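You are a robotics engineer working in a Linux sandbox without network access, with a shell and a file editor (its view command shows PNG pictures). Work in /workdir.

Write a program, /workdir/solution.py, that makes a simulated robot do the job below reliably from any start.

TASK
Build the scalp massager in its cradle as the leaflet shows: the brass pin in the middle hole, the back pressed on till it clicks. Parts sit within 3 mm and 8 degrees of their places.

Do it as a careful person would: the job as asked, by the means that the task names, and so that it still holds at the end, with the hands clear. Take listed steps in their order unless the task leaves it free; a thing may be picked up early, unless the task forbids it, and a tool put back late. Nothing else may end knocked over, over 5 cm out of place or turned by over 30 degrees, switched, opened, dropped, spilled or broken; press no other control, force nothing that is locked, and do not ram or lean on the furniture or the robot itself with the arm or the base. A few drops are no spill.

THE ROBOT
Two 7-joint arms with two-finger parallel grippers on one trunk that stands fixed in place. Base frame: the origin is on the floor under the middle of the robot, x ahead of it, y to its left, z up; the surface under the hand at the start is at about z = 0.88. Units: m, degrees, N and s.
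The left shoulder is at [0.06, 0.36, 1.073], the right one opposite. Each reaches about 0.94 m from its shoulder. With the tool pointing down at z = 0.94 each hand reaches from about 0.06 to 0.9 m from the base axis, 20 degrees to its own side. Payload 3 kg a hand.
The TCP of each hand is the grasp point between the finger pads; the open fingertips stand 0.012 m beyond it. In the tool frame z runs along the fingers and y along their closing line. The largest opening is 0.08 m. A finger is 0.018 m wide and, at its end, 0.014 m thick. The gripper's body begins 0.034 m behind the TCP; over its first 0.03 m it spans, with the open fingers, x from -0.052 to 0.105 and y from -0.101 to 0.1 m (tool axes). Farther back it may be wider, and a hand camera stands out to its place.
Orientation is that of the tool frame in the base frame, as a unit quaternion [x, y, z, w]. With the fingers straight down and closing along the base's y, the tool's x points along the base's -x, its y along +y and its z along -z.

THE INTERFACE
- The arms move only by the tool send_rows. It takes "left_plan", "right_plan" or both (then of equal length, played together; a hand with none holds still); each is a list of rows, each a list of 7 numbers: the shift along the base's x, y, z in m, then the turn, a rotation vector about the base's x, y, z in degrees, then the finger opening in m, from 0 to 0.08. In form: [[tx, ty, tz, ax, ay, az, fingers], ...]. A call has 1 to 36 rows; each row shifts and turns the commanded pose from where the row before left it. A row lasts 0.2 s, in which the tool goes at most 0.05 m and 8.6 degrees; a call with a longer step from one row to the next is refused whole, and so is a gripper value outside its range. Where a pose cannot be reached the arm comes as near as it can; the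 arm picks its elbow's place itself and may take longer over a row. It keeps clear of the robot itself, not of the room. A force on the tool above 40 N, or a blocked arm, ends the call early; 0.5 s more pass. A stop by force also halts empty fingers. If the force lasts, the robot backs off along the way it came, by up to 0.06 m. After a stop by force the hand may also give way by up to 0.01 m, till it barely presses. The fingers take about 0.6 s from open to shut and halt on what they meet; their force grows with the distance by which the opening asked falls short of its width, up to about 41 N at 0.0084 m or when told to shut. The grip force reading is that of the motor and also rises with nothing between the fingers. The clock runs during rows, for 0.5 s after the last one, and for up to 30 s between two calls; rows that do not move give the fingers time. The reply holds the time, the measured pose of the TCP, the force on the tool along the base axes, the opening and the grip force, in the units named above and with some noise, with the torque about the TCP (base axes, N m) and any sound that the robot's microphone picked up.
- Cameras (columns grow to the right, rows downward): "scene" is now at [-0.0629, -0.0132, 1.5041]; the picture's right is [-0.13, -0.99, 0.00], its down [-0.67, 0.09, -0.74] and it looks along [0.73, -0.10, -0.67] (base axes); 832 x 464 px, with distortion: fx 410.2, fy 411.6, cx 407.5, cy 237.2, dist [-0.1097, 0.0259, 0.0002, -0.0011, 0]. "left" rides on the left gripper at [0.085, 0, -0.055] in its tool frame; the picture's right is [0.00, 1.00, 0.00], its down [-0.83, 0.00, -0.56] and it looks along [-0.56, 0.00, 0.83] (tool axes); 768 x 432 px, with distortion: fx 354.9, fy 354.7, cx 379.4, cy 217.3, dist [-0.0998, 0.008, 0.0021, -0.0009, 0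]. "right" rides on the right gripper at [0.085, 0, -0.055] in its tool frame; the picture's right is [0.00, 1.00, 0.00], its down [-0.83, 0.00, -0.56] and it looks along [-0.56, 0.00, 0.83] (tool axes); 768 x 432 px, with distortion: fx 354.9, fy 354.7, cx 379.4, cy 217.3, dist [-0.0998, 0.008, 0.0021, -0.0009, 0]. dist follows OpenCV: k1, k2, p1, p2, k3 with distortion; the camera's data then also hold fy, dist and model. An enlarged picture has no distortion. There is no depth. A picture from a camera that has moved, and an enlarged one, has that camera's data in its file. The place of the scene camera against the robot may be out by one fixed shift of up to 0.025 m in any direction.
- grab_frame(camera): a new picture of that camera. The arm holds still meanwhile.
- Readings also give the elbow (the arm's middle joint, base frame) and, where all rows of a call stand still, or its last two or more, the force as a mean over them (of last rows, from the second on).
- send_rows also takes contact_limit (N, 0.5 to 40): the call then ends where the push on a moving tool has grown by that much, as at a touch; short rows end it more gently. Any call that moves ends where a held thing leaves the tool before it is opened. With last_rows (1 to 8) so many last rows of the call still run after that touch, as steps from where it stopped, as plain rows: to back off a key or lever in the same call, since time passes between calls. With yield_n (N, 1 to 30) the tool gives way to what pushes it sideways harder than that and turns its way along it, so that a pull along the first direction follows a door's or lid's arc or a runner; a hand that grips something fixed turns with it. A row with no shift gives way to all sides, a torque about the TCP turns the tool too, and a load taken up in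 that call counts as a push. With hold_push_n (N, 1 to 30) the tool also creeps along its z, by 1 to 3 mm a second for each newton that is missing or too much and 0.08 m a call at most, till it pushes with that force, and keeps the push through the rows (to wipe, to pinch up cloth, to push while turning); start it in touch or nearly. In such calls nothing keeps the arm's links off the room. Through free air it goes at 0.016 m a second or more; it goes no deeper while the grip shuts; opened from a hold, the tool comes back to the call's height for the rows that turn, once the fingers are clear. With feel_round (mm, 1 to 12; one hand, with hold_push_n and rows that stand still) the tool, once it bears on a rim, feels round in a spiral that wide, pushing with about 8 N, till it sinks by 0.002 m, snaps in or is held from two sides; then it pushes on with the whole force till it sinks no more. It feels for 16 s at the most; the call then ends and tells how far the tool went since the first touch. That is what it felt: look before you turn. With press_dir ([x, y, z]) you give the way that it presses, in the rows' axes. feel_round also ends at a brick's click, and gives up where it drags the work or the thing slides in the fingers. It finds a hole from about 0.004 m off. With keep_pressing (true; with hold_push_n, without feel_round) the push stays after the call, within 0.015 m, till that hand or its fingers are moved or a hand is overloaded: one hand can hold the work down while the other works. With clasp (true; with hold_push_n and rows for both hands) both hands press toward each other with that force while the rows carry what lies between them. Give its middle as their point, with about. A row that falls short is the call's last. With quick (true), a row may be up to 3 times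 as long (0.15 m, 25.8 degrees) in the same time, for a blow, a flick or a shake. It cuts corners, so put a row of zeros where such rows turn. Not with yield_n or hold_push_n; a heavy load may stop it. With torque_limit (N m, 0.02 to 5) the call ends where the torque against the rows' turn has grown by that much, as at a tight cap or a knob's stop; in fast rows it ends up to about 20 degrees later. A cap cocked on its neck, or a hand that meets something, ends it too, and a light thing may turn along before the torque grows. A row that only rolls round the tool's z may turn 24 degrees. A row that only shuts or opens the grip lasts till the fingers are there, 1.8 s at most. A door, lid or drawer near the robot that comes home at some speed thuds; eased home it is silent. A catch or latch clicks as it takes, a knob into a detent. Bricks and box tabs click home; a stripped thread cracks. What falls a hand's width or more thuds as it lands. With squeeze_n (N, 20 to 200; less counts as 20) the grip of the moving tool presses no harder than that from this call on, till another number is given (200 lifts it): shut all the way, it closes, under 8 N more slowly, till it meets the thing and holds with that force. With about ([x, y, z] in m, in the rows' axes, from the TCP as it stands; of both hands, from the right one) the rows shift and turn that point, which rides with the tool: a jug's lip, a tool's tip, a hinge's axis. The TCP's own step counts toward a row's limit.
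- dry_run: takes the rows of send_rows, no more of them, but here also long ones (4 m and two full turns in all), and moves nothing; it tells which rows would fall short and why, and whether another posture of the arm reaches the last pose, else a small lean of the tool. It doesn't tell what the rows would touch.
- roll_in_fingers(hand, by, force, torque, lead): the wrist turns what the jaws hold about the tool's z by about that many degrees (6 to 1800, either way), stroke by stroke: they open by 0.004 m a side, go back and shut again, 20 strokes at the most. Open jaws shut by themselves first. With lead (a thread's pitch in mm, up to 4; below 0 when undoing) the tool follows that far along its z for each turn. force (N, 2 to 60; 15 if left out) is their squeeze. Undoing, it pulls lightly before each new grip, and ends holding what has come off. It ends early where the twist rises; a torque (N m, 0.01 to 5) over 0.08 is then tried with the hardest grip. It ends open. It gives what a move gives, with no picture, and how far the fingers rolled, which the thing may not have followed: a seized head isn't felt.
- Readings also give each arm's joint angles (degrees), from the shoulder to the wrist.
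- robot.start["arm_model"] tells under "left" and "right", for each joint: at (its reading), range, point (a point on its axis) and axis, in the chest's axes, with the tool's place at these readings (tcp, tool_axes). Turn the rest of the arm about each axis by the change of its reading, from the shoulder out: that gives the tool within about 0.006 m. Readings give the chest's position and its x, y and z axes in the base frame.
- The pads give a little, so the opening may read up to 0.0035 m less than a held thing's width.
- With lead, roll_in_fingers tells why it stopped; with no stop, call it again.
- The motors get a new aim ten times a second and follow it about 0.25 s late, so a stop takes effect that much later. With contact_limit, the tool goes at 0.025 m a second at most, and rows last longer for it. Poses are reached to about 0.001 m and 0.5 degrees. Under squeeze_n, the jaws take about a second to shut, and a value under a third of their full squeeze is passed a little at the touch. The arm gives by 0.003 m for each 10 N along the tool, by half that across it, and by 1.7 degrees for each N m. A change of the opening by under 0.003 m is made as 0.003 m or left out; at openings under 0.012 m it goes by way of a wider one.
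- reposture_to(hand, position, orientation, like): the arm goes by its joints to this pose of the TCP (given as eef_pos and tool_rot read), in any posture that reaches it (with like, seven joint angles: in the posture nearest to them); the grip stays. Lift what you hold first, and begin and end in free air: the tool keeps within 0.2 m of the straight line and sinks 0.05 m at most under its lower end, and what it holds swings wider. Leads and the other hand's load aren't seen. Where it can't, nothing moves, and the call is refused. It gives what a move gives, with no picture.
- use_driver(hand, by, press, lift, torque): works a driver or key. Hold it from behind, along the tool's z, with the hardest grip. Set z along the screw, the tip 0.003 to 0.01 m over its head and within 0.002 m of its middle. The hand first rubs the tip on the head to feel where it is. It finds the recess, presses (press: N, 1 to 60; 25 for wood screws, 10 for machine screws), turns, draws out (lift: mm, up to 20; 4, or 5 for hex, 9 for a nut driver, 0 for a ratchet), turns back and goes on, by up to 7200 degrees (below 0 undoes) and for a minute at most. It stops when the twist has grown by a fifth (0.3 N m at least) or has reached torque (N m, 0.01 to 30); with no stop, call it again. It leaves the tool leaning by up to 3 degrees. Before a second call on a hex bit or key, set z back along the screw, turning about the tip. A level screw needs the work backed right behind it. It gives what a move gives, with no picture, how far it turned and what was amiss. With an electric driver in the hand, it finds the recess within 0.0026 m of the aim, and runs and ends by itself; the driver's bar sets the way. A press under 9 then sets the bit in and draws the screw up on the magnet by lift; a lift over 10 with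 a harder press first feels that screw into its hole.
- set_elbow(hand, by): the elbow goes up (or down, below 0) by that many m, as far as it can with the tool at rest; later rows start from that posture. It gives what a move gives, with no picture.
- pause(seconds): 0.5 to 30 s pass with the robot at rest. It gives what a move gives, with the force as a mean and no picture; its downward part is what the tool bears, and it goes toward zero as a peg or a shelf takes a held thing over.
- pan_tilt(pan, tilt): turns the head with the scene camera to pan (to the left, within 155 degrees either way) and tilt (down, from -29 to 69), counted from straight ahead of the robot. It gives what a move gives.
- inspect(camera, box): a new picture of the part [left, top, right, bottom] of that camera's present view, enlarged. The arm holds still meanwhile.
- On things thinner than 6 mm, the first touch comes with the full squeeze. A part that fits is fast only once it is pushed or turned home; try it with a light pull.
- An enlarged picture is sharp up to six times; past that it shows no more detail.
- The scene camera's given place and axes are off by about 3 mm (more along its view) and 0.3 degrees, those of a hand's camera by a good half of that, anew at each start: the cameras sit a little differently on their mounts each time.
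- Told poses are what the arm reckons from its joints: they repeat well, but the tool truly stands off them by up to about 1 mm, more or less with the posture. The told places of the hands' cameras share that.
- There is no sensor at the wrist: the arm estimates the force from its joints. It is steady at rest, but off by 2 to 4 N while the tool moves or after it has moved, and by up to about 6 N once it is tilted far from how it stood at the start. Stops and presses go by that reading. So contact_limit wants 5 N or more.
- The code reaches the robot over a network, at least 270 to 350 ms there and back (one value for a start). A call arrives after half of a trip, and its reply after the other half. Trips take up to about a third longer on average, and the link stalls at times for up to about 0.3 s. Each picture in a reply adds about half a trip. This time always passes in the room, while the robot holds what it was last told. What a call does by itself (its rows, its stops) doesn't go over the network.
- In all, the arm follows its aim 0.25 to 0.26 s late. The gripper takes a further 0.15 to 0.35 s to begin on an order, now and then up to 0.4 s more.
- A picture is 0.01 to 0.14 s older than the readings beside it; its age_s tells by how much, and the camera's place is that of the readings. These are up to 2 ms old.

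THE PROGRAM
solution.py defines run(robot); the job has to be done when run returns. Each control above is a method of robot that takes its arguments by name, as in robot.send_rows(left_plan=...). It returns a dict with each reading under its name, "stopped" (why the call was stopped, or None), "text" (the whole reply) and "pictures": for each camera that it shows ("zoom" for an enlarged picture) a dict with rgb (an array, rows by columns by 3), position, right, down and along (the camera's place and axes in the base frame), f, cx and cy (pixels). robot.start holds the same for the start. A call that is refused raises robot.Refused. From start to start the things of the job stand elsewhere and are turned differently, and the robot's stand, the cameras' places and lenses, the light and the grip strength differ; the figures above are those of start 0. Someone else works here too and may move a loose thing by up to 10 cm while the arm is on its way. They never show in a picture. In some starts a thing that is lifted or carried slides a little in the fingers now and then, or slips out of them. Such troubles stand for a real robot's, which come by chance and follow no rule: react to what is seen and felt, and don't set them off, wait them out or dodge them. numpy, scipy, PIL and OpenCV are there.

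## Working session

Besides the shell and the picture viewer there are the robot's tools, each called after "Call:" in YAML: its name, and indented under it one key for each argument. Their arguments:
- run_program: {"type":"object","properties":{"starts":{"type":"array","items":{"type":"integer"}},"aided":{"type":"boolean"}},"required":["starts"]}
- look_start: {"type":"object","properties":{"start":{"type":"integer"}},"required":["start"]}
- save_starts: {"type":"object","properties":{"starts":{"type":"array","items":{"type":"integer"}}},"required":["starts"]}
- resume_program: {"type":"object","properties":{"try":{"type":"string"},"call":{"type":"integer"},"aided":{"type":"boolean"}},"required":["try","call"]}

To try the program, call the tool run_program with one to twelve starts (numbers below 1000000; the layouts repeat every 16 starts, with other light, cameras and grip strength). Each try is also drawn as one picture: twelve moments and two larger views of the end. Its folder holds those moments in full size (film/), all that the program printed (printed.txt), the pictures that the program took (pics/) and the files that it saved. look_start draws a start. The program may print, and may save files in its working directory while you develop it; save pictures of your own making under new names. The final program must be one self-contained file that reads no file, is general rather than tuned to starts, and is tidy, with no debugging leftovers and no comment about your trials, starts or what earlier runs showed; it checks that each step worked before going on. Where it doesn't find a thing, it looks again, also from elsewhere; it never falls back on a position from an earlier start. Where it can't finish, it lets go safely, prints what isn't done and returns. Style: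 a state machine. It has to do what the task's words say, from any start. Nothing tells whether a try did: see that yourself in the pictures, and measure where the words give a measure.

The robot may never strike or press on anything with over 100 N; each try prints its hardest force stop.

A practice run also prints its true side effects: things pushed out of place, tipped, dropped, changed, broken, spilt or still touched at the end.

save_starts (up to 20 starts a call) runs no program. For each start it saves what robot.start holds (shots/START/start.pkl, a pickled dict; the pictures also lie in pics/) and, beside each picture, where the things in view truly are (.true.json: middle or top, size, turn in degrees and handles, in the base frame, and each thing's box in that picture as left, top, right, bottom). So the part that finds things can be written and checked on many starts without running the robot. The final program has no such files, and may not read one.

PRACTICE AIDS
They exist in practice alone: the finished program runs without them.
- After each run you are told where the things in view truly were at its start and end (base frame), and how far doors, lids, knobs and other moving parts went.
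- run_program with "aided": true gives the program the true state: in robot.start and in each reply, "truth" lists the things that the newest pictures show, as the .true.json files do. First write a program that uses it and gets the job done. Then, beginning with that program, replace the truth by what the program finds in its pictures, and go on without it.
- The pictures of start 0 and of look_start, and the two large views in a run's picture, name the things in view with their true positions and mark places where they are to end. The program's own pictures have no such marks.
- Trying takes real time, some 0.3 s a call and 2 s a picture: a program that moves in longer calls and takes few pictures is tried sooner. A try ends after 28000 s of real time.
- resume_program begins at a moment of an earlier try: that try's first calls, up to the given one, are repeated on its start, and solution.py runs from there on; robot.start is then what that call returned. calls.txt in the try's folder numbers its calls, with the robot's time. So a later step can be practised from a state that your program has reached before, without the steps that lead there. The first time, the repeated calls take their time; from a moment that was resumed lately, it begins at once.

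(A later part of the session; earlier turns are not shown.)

Call:
run_program:
  starts: [0,2,13,15,12,14]
  aided: true

```text
start 0: the program ran to its end; ended at 2189 s after 678 calls; force stops 0; side effects: none; picture: runs/018_start0/film.png
truly, at the start (base frame, m): brass pin middle [0.655, 0.055, 0.911], turned -90.0 degrees; wooden pin middle [0.595, 0.11, 0.914], turned -90.0 degrees; wooden pin middle [0.595, 0.055, 0.914], turned -90.0 degrees; wooden pin middle [0.655, 0.11, 0.914], turned -90.0 degrees; wooden pin middle [0.715, 0.11, 0.914], turned -90.0 degrees; wooden pin middle [0.7, 0.079, 0.897], turned -65.0 degrees; wooden pin middle [0.775, 0.11, 0.914], turned -90.0 degrees; pressure disc middle [0.525, -0.086, 0.899], turned 38.0 degrees; massager back middle [0.745, -0.195, 0.919], turned -90.0 degrees; plastic jar middle [0.755, 0.438, 1.188], turned -90.0 degrees; massager head middle [0.685, -0.055, 0.939], turned -90.0 degrees; saucepan middle [0.653, -0.371, 0.922], turned -175.0 degrees; kitchen scale tare button middle [0.506, 0.207, 0.899], slid to -0.0 (shut 0.0, open 0.002); kitchen scale middle [0.59, 0.265, 0.889], turned -88.0 degrees; massager parts board middle [0.685, -0.055, 0.906], turned -90.0 degrees; massager leaflet middle [0.962, -0.152, 1.013], turned -94.0 degrees
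truly, at the end (base frame, m): brass pin middle [0.684, -0.056, 0.923], turned -5.0 degrees; wooden pin middle [0.595, 0.11, 0.914], turned -90.0 degrees; wooden pin middle [0.685, -0.039, 0.937], turned -87.0 degrees; wooden pin middle [0.691, -0.069, 0.937], turned 169.0 degrees; wooden pin middle [0.667, -0.073, 0.92], turned -94.0 degrees; wooden pin middle [0.7, 0.079, 0.898], turned -65.0 degrees; wooden pin middle [0.775, 0.11, 0.914], turned -90.0 degrees; pressure disc middle [0.525, -0.086, 0.899], turned 38.0 degrees; massager back middle [0.745, -0.195, 0.919], turned -90.0 degrees; kitchen scale tare button middle [0.506, 0.207, 0.899], slid to -0.0 (shut 0.0, open 0.002); kitchen scale middle [0.59, 0.265, 0.889], turned -88.0 degrees; plastic jar middle [0.755, 0.438, 1.188], turned -90.0 degrees; jar lid middle [0.755, 0.438, 1.252], turned -90.0 degrees; saucepan middle [0.653, -0.371, 0.922], turned -175.0 degrees
truly, parts that move: kitchen scale tare button slides from 0 (shut) to 2 (open) mm: -0 at the start, -0 to -0 on the way, -0 at the end
Setback: test drop
Setback: test drop
The wooden pin lies where neither hand can take it.
Setback: the fingers did not close on the wooden pin
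The wooden pin lies where neither hand can take it.
Setback: test drop
The wooden pin lies where neither hand can take it.
Setback: the fingers met something above the wooden pin
Setback: the fingers met something above the wooden pin
The wooden pin lies where neither hand can take it.
The wooden pin lies where neither hand can take it.
The wooden pin lies where neither hand can take it.
The wooden pin lies where neither hand can take it.
Setback: the fingers met something above the wooden pin
The wooden pin lies where neither hand can take it.
Setback: the fingers met something above the wooden pin
Setback: the fingers did not close on the wooden pin
Setback: the fingers met something above the wooden pin
The wooden pin lies where neither hand can take it.
The wooden pin lies where neither hand can take it.
Setback: the fingers did not close on the wooden pin
The wooden pin lies where neither hand can take it.
Not done: wooden pin, pressure disc, back.

start 2: the program ran to its end; ended at 393 s after 131 calls; force stops 0; side effects: sm head tipped; picture: runs/018_start2/film.png
truly, at the start (base frame, m): brass pin middle [0.705, 0.155, 0.911], turned -90.0 degrees; wooden pin middle [0.672, 0.229, 0.897], turned 175.0 degrees; wooden pin middle [0.645, 0.155, 0.914], turned -90.0 degrees; wooden pin middle [0.705, 0.21, 0.914], turned -90.0 degrees; wooden pin middle [0.765, 0.21, 0.914], turned -90.0 degrees; wooden pin middle [0.765, 0.155, 0.914], turned -90.0 degrees; wooden pin middle [0.825, 0.21, 0.914], turned -90.0 degrees; pressure disc middle [0.819, 0.054, 0.901], turned -32.0 degrees; massager back middle [0.795, -0.095, 0.919], turned -90.0 degrees; kitchen scale tare button middle [0.556, 0.307, 0.899], slid to -0.0 (shut 0.0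, open 0.002); kitchen scale middle [0.64, 0.365, 0.889], turned -88.0 degrees; saucepan middle [0.703, -0.271, 0.922], turned -175.0 degrees; massager head middle [0.735, 0.045, 0.939], turned -90.0 degrees; plastic jar middle [0.805, 0.538, 1.188], turned -90.0 degrees; massager parts board middle [0.735, 0.045, 0.906], turned -90.0 degrees
truly, at the end (base frame, m): brass pin middle [0.673, 0.024, 0.917], turned -3.0 degrees; wooden pin middle [0.672, 0.228, 0.898], turned 175.0 degrees; wooden pin middle [0.645, 0.155, 0.914], turned -90.0 degrees; wooden pin middle [0.705, 0.21, 0.914], turned -90.0 degrees; wooden pin middle [0.765, 0.21, 0.914], turned -90.0 degrees; wooden pin middle [0.646, 0.019, 0.912], turned -167.0 degrees; wooden pin middle [0.825, 0.21, 0.914], turned -90.0 degrees; pressure disc middle [0.819, 0.054, 0.901], turned -32.0 degrees; massager back middle [0.795, -0.095, 0.919], turned -90.0 degrees; kitchen scale tare button middle [0.556, 0.307, 0.899], slid to -0.0 (shut 0.0, open 0.002); kitchen scale middle [0.64, 0.365, 0.889], turned -88.0 degrees
truly, parts that move: kitchen scale tare button slides from 0 (shut) to 2 (open) mm: -0 at the start, -0 to -0 on the way, -0 at the end
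Setback: test drop
Setback: the wooden pin did not come up
Setback: the left arm was stopped on its way (it fell short of its goal)
Setback: the wooden pin is no longer in the fingers
Setback: the wooden pin is no longer in the fingers
Setback: the wooden pin is no longer in the fingers
Setback: the wooden pin is no longer in the fingers
Setback: the wooden pin is no longer in the fingers
Setback: the wooden pin is no longer in the fingers
Setback: the wooden pin is no longer in the fingers
Setback: the wooden pin is no longer in the fingers
Setback: the wooden pin is no longer in the fingers
Setback: the wooden pin is no longer in the fingers
Setback: the wooden pin is no longer in the fingers
Setback: the wooden pin is no longer in the fingers
Setback: the wooden pin is no longer in the fingers
Setback: the wooden pin is no longer in the fingers
Setback: the wooden pin is no longer in the fingers
Setback: the wooden pin is no longer in the fingers
Setback: the wooden pin is no longer in the fingers
Setback: the wooden pin is no longer in the fingers
Not done: wooden pin, pressure disc, back.

start 13: the program ran to its end; ended at 975 s after 316 calls; force stops 0; side effects: none; picture: runs/018_start13/film.png
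truly, at the start (base frame, m): brass pin middle [0.647, 0.038, 0.898], turned 71.0 degrees; wooden pin middle [0.595, 0.11, 0.914], turned -90.0 degrees; wooden pin middle [0.597, 0.035, 0.897], turned 106.0 degrees; wooden pin middle [0.655, 0.11, 0.914], turned -90.0 degrees; wooden pin middle [0.715, 0.11, 0.914], turned -90.0 degrees; wooden pin middle [0.715, 0.055, 0.914], turned -90.0 degrees; wooden pin middle [0.775, 0.11, 0.914], turned -90.0 degrees; pressure disc middle [0.602, -0.071, 0.901], turned -16.0 degrees; massager back middle [0.738, -0.172, 0.919], turned -156.0 degrees; kitchen scale tare button middle [0.506, 0.207, 0.899], slid to -0.0 (shut 0.0, open 0.002); plastic jar middle [0.755, 0.438, 1.188], turned -90.0 degrees; kitchen scale middle [0.59, 0.265, 0.889], turned -88.0 degrees; massager head middle [0.685, -0.055, 0.939], turned -90.0 degrees; saucepan middle [0.653, -0.371, 0.922], turned -175.0 degrees; massager parts board middle [0.685, -0.055, 0.906], turned -90.0 degrees
truly, at the end (base frame, m): brass pin middle [0.572, -0.114, 0.911], turned -40.0 degrees; wooden pin middle [0.595, 0.11, 0.914], turned -90.0 degrees; wooden pin middle [0.595, 0.034, 0.897], turned 105.0 degrees; wooden pin middle [0.655, 0.11, 0.914], turned -90.0 degrees; wooden pin middle [0.715, 0.11, 0.914], turned -90.0 degrees; wooden pin middle [0.581, -0.113, 0.909], turned -6.0 degrees; wooden pin middle [0.775, 0.11, 0.914], turned -90.0 degrees; pressure disc middle [0.602, -0.071, 0.901], turned -16.0 degrees; massager back middle [0.738, -0.172, 0.919], turned -156.0 degrees; kitchen scale tare button middle [0.506, 0.207, 0.899], slid to -0.0 (shut 0.0, open 0.002); kitchen scale middle [0.59, 0.265, 0.889], turned -88.0 degrees; plastic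 jar middle [0.755, 0.438, 1.188], turned -90.0 degrees; jar lid middle [0.755, 0.438, 1.252], turned -90.0 degrees; saucepan middle [0.653, -0.371, 0.922], turned -175.0 degrees; massager head middle [0.572, -0.118, 0.911], turned 125.0 degrees
truly, parts that move: kitchen scale tare button slides from 0 (shut) to 2 (open) mm: -0 at the start, -0 to -0 on the way, -0 at the end
Setback: the brass pin did not come up
Setback: test drop
Setback: the fingers met something above the wooden pin
Setback: the fingers did not close on the wooden pin
Setback: the fingers did not close on the wooden pin
The wooden pin lies where neither hand can take it.
Setback: the wooden pin did not come up
Setback: the wooden pin is no longer in the fingers
Setback: the wooden pin is no longer in the fingers
Setback: the wooden pin is no longer in the fingers
Setback: the wooden pin is no longer in the fingers
Setback: the wooden pin is no longer in the fingers
Setback: the wooden pin is no longer in the fingers
Setback: the wooden pin is no longer in the fingers
Setback: the wooden pin is no longer in the fingers
Setback: the wooden pin is no longer in the fingers
Setback: the wooden pin is no longer in the fingers
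Setback: the wooden pin is no longer in the fingers
Setback: the wooden pin is no longer in the fingers
Setback: the wooden pin is no longer in the fingers
Setback: the wooden pin is no longer in the fingers
Setback: the wooden pin is no longer in the fingers
Not done: wooden pin, pressure disc, back.

start 15: the program ran to its end; ended at 678 s after 240 calls; force stops 0; side effects: none; picture: runs/018_start15/film.png
truly, at the start (base frame, m): brass pin middle [0.705, 0.105, 0.911], turned -90.0 degrees; wooden pin middle [0.651, 0.182, 0.897], turned 70.0 degrees; wooden pin middle [0.645, 0.105, 0.914], turned -90.0 degrees; wooden pin middle [0.705, 0.16, 0.914], turned -90.0 degrees; wooden pin middle [0.765, 0.16, 0.914], turned -90.0 degrees; wooden pin middle [0.744, 0.067, 0.897], turned 141.0 degrees; wooden pin middle [0.825, 0.16, 0.914], turned -90.0 degrees; pressure disc middle [0.615, -0.009, 0.901], turned 15.0 degrees; massager back middle [0.795, -0.145, 0.919], turned -90.0 degrees; massager head middle [0.735, -0.005, 0.939], turned -90.0 degrees; saucepan middle [0.703, -0.321, 0.922], turned -175.0 degrees; plastic jar middle [0.805, 0.488, 1.188], turned -90.0 degrees; kitchen scale tare button middle [0.556, 0.257, 0.899], slid to -0.0 (shut 0.0, open 0.002); massager parts board middle [0.735, -0.005, 0.906], turned -90.0 degrees; kitchen scale middle [0.64, 0.315, 0.889], turned -88.0 degrees; massager leaflet middle [1.012, 0.011, 1.013], turned -89.0 degrees
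truly, at the end (base frame, m): brass pin middle [0.735, -0.005, 0.923], turned -82.0 degrees; wooden pin middle [0.757, 0.007, 0.92], turned 104.0 degrees; wooden pin middle [0.715, 0.008, 0.92], turned -90.0 degrees; wooden pin middle [0.736, 0.019, 0.92], turned -106.0 degrees; wooden pin middle [0.715, -0.017, 0.92], turned -89.0 degrees; wooden pin middle [0.736, -0.028, 0.92], turned -124.0 degrees; wooden pin middle [0.756, -0.017, 0.92], turned -133.0 degrees; pressure disc middle [0.615, -0.009, 0.901], turned 15.0 degrees; massager back middle [0.795, -0.145, 0.919], turned -90.0 degrees; massager head middle [0.735, -0.005, 0.939], turned -90.0 degrees; massager parts board middle [0.735, -0.005, 0.906], turned -90.0 degrees; kitchen scale tare button middle [0.556, 0.257, 0.899], slid to -0.0 (shut 0.0, open 0.002); kitchen scale middle [0.64, 0.315, 0.889], turned -88.0 degrees; massager leaflet middle [1.012, 0.011, 1.013], turned -89.0 degrees
truly, parts that move: kitchen scale tare button slides from 0 (shut) to 2 (open) mm: -0 at the start, -0 to -0 on the way, -0 at the end
Setback: a brass pin does not show in its place
test over

start 12: the program ran to its end; ended at 396 s after 130 calls; force stops 0; side effects: none; picture: runs/018_start12/film.png
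truly, at the start (base frame, m): brass pin middle [0.655, 0.155, 0.911], turned -90.0 degrees; wooden pin middle [0.555, 0.203, 0.897], turned -18.0 degrees; wooden pin middle [0.595, 0.155, 0.914], turned -90.0 degrees; wooden pin middle [0.655, 0.21, 0.914], turned -90.0 degrees; wooden pin middle [0.715, 0.21, 0.914], turned -90.0 degrees; wooden pin middle [0.715, 0.155, 0.914], turned -90.0 degrees; wooden pin middle [0.775, 0.21, 0.914], turned -90.0 degrees; pressure disc middle [0.583, 0.089, 0.901], turned -158.0 degrees; massager back middle [0.745, -0.095, 0.919], turned -90.0 degrees; kitchen scale tare button middle [0.506, 0.307, 0.899], slid to -0.0 (shut 0.0, open 0.002); kitchen scale middle [0.59, 0.365, 0.889], turned -88.0 degrees; saucepan middle [0.653, -0.271, 0.922], turned -175.0 degrees; massager head middle [0.685, 0.045, 0.939], turned -90.0 degrees
truly, at the end (base frame, m): brass pin middle [0.61, -0.011, 0.905], turned -61.0 degrees; wooden pin middle [0.555, 0.203, 0.898], turned -18.0 degrees; wooden pin middle [0.595, 0.155, 0.914], turned -90.0 degrees; wooden pin middle [0.655, 0.21, 0.914], turned -90.0 degrees; wooden pin middle [0.715, 0.21, 0.914], turned -90.0 degrees; wooden pin middle [0.612, -0.035, 0.905], turned 144.0 degrees; wooden pin middle [0.775, 0.21, 0.914], turned -90.0 degrees; pressure disc middle [0.583, 0.089, 0.901], turned -158.0 degrees; massager back middle [0.745, -0.095, 0.919], turned -90.0 degrees; kitchen scale tare button middle [0.506, 0.307, 0.899], slid to -0.0 (shut 0.0, open 0.002); kitchen scale middle [0.59, 0.365, 0.889], turned -88.0 degrees; steel bowl middle [0.625, -0.515, 0.906], turned -90.0 degrees; plastic jar middle [0.755, 0.538, 1.188], turned -90.0 degrees; jar lid middle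 [0.755, 0.538, 1.252], turned -90.0 degrees; saucepan middle [0.653, -0.271, 0.922], turned -175.0 degrees
truly, parts that move: kitchen scale tare button slides from 0 (shut) to 2 (open) mm: -0 at the start, -0 to -0 on the way, -0 at the end
Setback: test drop
Setback: the wooden pin did not come up
Setback: the wooden pin is no longer in the fingers
Setback: the wooden pin is no longer in the fingers
Setback: the wooden pin is no longer in the fingers
Setback: the wooden pin is no longer in the fingers
Setback: the wooden pin is no longer in the fingers
Setback: the wooden pin is no longer in the fingers
Setback: the wooden pin is no longer in the fingers
Setback: the wooden pin is no longer in the fingers
Setback: the wooden pin is no longer in the fingers
Setback: the wooden pin is no longer in the fingers
Setback: the wooden pin is no longer in the fingers
Setback: the wooden pin is no longer in the fingers
Setback: the wooden pin is no longer in the fingers
Setback: the wooden pin is no longer in the fingers
Setback: the wooden pin is no longer in the fingers
Setback: the wooden pin is no longer in the fingers
Setback: the wooden pin is no longer in the fingers
Setback: the wooden pin is no longer in the fingers
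Setback: the wooden pin is no longer in the fingers
Not done: wooden pin, pressure disc, back.

start 14: the program ran to its end; ended at 908 s after 295 calls; force stops 0; side effects: none; picture: runs/018_start14/film.png
truly, at the start (base frame, m): brass pin middle [0.655, 0.155, 0.911], turned -90.0 degrees; wooden pin middle [0.639, 0.247, 0.896], turned 157.0 degrees; wooden pin middle [0.595, 0.155, 0.914], turned -90.0 degrees; wooden pin middle [0.655, 0.21, 0.914], turned -90.0 degrees; wooden pin middle [0.715, 0.21, 0.914], turned -90.0 degrees; wooden pin middle [0.692, 0.133, 0.897], turned -172.0 degrees; wooden pin middle [0.775, 0.21, 0.914], turned -90.0 degrees; pressure disc middle [0.577, -0.093, 0.901], turned 167.0 degrees; massager back middle [0.745, -0.095, 0.919], turned -90.0 degrees; kitchen scale tare button middle [0.506, 0.307, 0.899], slid to -0.0 (shut 0.0, open 0.002); jar lid middle [0.755, 0.538, 1.252], turned -90.0 degrees; plastic jar middle [0.755, 0.538, 1.188], turned -90.0 degrees; kitchen scale middle [0.59, 0.365, 0.889], turned -88.0 degrees; massager head middle [0.685, 0.045, 0.939], turned -90.0 degrees; saucepan middle [0.653, -0.271, 0.922], turned -175.0 degrees
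truly, at the end (base frame, m): brass pin middle [0.588, 0.094, 0.909], turned 67.0 degrees; wooden pin middle [0.639, 0.247, 0.896], turned 157.0 degrees; wooden pin middle [0.668, 0.12, 0.898], turned 74.0 degrees; wooden pin middle [0.563, 0.099, 0.912], turned 3.0 degrees; wooden pin middle [0.58, 0.117, 0.912], turned -59.0 degrees; wooden pin middle [0.695, 0.134, 0.898], turned -169.0 degrees; wooden pin middle [0.612, 0.082, 0.91], turned -26.0 degrees; pressure disc middle [0.577, -0.093, 0.901], turned 167.0 degrees; massager back middle [0.745, -0.095, 0.919], turned -90.0 degrees; kitchen scale tare button middle [0.506, 0.307, 0.899], slid to -0.0 (shut 0.0, open 0.002); kitchen scale middle [0.59, 0.365, 0.889], turned -88.0 degrees; steel bowl middle [0.625, -0.515, 0.906], turned -90.0 degrees; plastic jar middle [0.755, 0.538, 1.188], turned -90.0 degrees; jar lid middle [0.755, 0.538, 1.252], turned -90.0 degrees; saucepan middle [0.653, -0.271, 0.922], turned -175.0 degrees
truly, parts that move: kitchen scale tare button slides from 0 (shut) to 2 (open) mm: -0 at the start, -0 to -0 on the way, -0 at the end
Setback: test drop
Setback: the left arm was stopped on its way (stopped in row 11 (left hand): the held thing left the tool; the commanded pose is now the measured one)
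Setback: test drop
Setback: test drop
Setback: the wooden pin did not come up
Setback: the wooden pin is no longer in the fingers
Setback: the wooden pin is no longer in the fingers
Setback: the wooden pin is no longer in the fingers
Setback: the wooden pin is no longer in the fingers
Setback: the wooden pin is no longer in the fingers
Setback: the wooden pin is no longer in the fingers
Setback: the wooden pin is no longer in the fingers
Setback: the wooden pin is no longer in the fingers
Setback: the wooden pin is no longer in the fingers
Setback: the wooden pin is no longer in the fingers
Setback: the wooden pin is no longer in the fingers
Setback: the wooden pin is no longer in the fingers
Setback: the wooden pin is no longer in the fingers
Setback: the wooden pin is no longer in the fingers
Setback: the wooden pin is no longer in the fingers
Setback: the wooden pin is no longer in the fingers
Not done: wooden pin, pressure disc, back.
```

```bash
cd /workdir; ls; ls dev dev/src; wc -l dev/src/*.py; cat dev/mk.sh; cat dev/hook_drop.py; cat dev/probe.py; ls runs | tail -30
```

```text
dev
pics
runs
shots
solution.py
start0
dev:
a.png
b.png
brief.sh
built.py
cam.py
collect.py
data.py
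ed.py
elbow.py
hook_drop.py
layouts.png
lib0.py
m0.png
m1.png
m2.png
m3.png
mem.py
mk.sh
mont.py
pic.py
plotlay.py
probe.py
rechoose.py
replay.py
sim.py
src
state.py
t1.py
t10.py
t11.py
t12.py
t2.py
t3.py
t4.py
t5.py
t6.py
t7.py
t8.py
t9.py
t_ik.py
t_prof.py
truth.py

dev/src:
00_head.py
10_shapes.py
20_hand.py
30_view.py
40_find.py
50_plan.py
60_job.py
  105 dev/src/00_head.py
  217 dev/src/10_shapes.py
  255 dev/src/20_hand.py
  181 dev/src/30_view.py
  323 dev/src/40_find.py
  286 dev/src/50_plan.py
  450 dev/src/60_job.py
 1817 total
#!/bin/bash
cd /workdir && cat dev/src/*.py dev/probe.py ${1:+dev/$1} > solution.py && python3 -c "import solution" && python3 -m pyflakes solution.py 2>/dev/null | head


_rng=np.random.default_rng()
_left={'n':3}
def _drop(job,low):
    arm=job.arm; _left['n']-=1
    off=direction(_rng.uniform(0,360))*_rng.uniform(5,24)*MM
    skin=job.held.out_of(arm.aim).skin(); mid=job.held.out_of(arm.aim).middle
    below=min(skin[:,2].min(),ROUGH_HAND.placed(*arm.aim,0.03)[:,2].min())
    shift=job.bench.head.top+off-np.append(mid[:2],below)+low*UP
    job.travel(arm,Pose(arm.aim.p+shift,arm.aim.R),job.held)
    LOG('NOTE drop',np.round(off/MM),round(job.held.out_of(arm.aim).axis[2],1))
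    arm.set_fingers(arm.width+0.015)
    job.held=None
    raise Setback('test drop')
_set_in,_lay=Job.set_in,Job.lay_down
def set_in(self):
    if self.held.shape in PINS and _left['n']>0 and _rng.random()<0.4: _drop(self,_rng.uniform(8,30)*MM)
    return _set_in(self)
Job.set_in=set_in
_choose=Job.choose
def choose(self):
    if self.step() is DISC and not self.bench.strays(): print('test over'); return None
    return _choose(self)
Job.choose=choose


_run = run
def run(robot):
    """development wrapper: logs go to a file, the truth is only compared with"""
    import pickle, traceback, time, builtins
    global LOG, PROBE
    np.set_printoptions(suppress=True, linewidth=200)
    f=open('log.txt','w'); f2=open('detail.txt','w'); last={}
    def LOG(*w,level=1):
        if level==1: builtins.print(round(last.get('t',0),1),last.get('n',0),*w,file=f,flush=True)
        builtins.print(round(last.get('t',0),1),last.get('n',0),*w,file=f2,flush=True)
    class Tap:
        start=robot.start; Refused=robot.Refused
        def __getattr__(s,n):
            def g(**k):
                r=getattr(robot,n)(**k); last['n']=last.get('n',0)+1; last['t']=r.get('t',last.get('t',0))
                rows=k.get('left_plan') or k.get('right_plan') or []
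                LOG('  CALL',n,len(rows),{a:b for a,b in k.items() if 'plan' not in a},' | '.join(l[:200] for l in r.get('text','').splitlines() if not l.startswith(('chest','head pan','right_' if 'left_plan' in k else 'left_' if 'right_plan' in k or k.get('hand')=='right' else 'right_','truth'))),level=2)
                if r.get('stopped') or r.get('heard'): LOG('   !!',(r.get('stopped') or '')[:75],r.get('heard'))
                if r.get('truth'): last['truth']=r['truth']
                return r
            return g
    tap=Tap()
    def PROBE(job,placed,seat):
        if 'truth' not in last: return
        tap.grab_frame(camera=job.arm.side); T=last['truth']
        t=min([x for x in T if x['name'].endswith(placed.shape.name)],key=lambda x:np.linalg.norm(x['centre']-placed.middle),default=None)
        h=[x for x in T if x['name']=='massager head']
        if t and h: LOG('   TRUE part-est',np.round((t['centre']-placed.middle)/MM,1),'tilt',t['tilt'],'head-est',np.round((h[0]['centre']-job.bench.head.middle)/MM,1),h[0]['yaw'],'est part-seat',np.round((placed.foot-seat.foot)/MM,1))
    globals()['print']=lambda *a,**k: (builtins.print(*a,**k), None if k else LOG('PRINT',*a))
    choose=Job.choose
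    def logged(self):
        a=self.arms
        try: pickle.dump(dict(board=(self.board.middle,self.board.heading),head=(self.bench.head.foot,self.bench.head.axis),heading=self.bench.heading,
                parts=[(p.shape.name,p.foot,p.axis) for p in self.bench.parts],clutter=self.bench.clutter.field.astype(np.float32),side=self.arm.side,
                readings={k:v for k,v in self.arm.readings.items() if k.startswith(('left','right'))},model=robot.start['arm_model'],chest=robot.start['chest position']),open('state%03d.pkl'%last.get('n',0),'wb'))
        except Exception as e: LOG('dump failed',e)
        t0=time.process_time(); r=choose(self); LOG('   cpu',round(time.process_time()-t0,1),level=2); return r
    logged.__name__='choose'; Job.choose=logged
    try: _run(tap)
    except Exception:
        LOG(traceback.format_exc()); raise
015_start4
015_start5
015_start6
015_start7
015_start8
015_start9
016_start10
016_start11
016_start13
016_start14
016_start15
016_start7
016_start8
016_start9
017_start112
017_start113
017_start114
017_start115
017_start116
017_start117
017_start118
017_start119
017_start120
017_start125
018_start0
018_start12
018_start13
018_start14
018_start15
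018_start2
```

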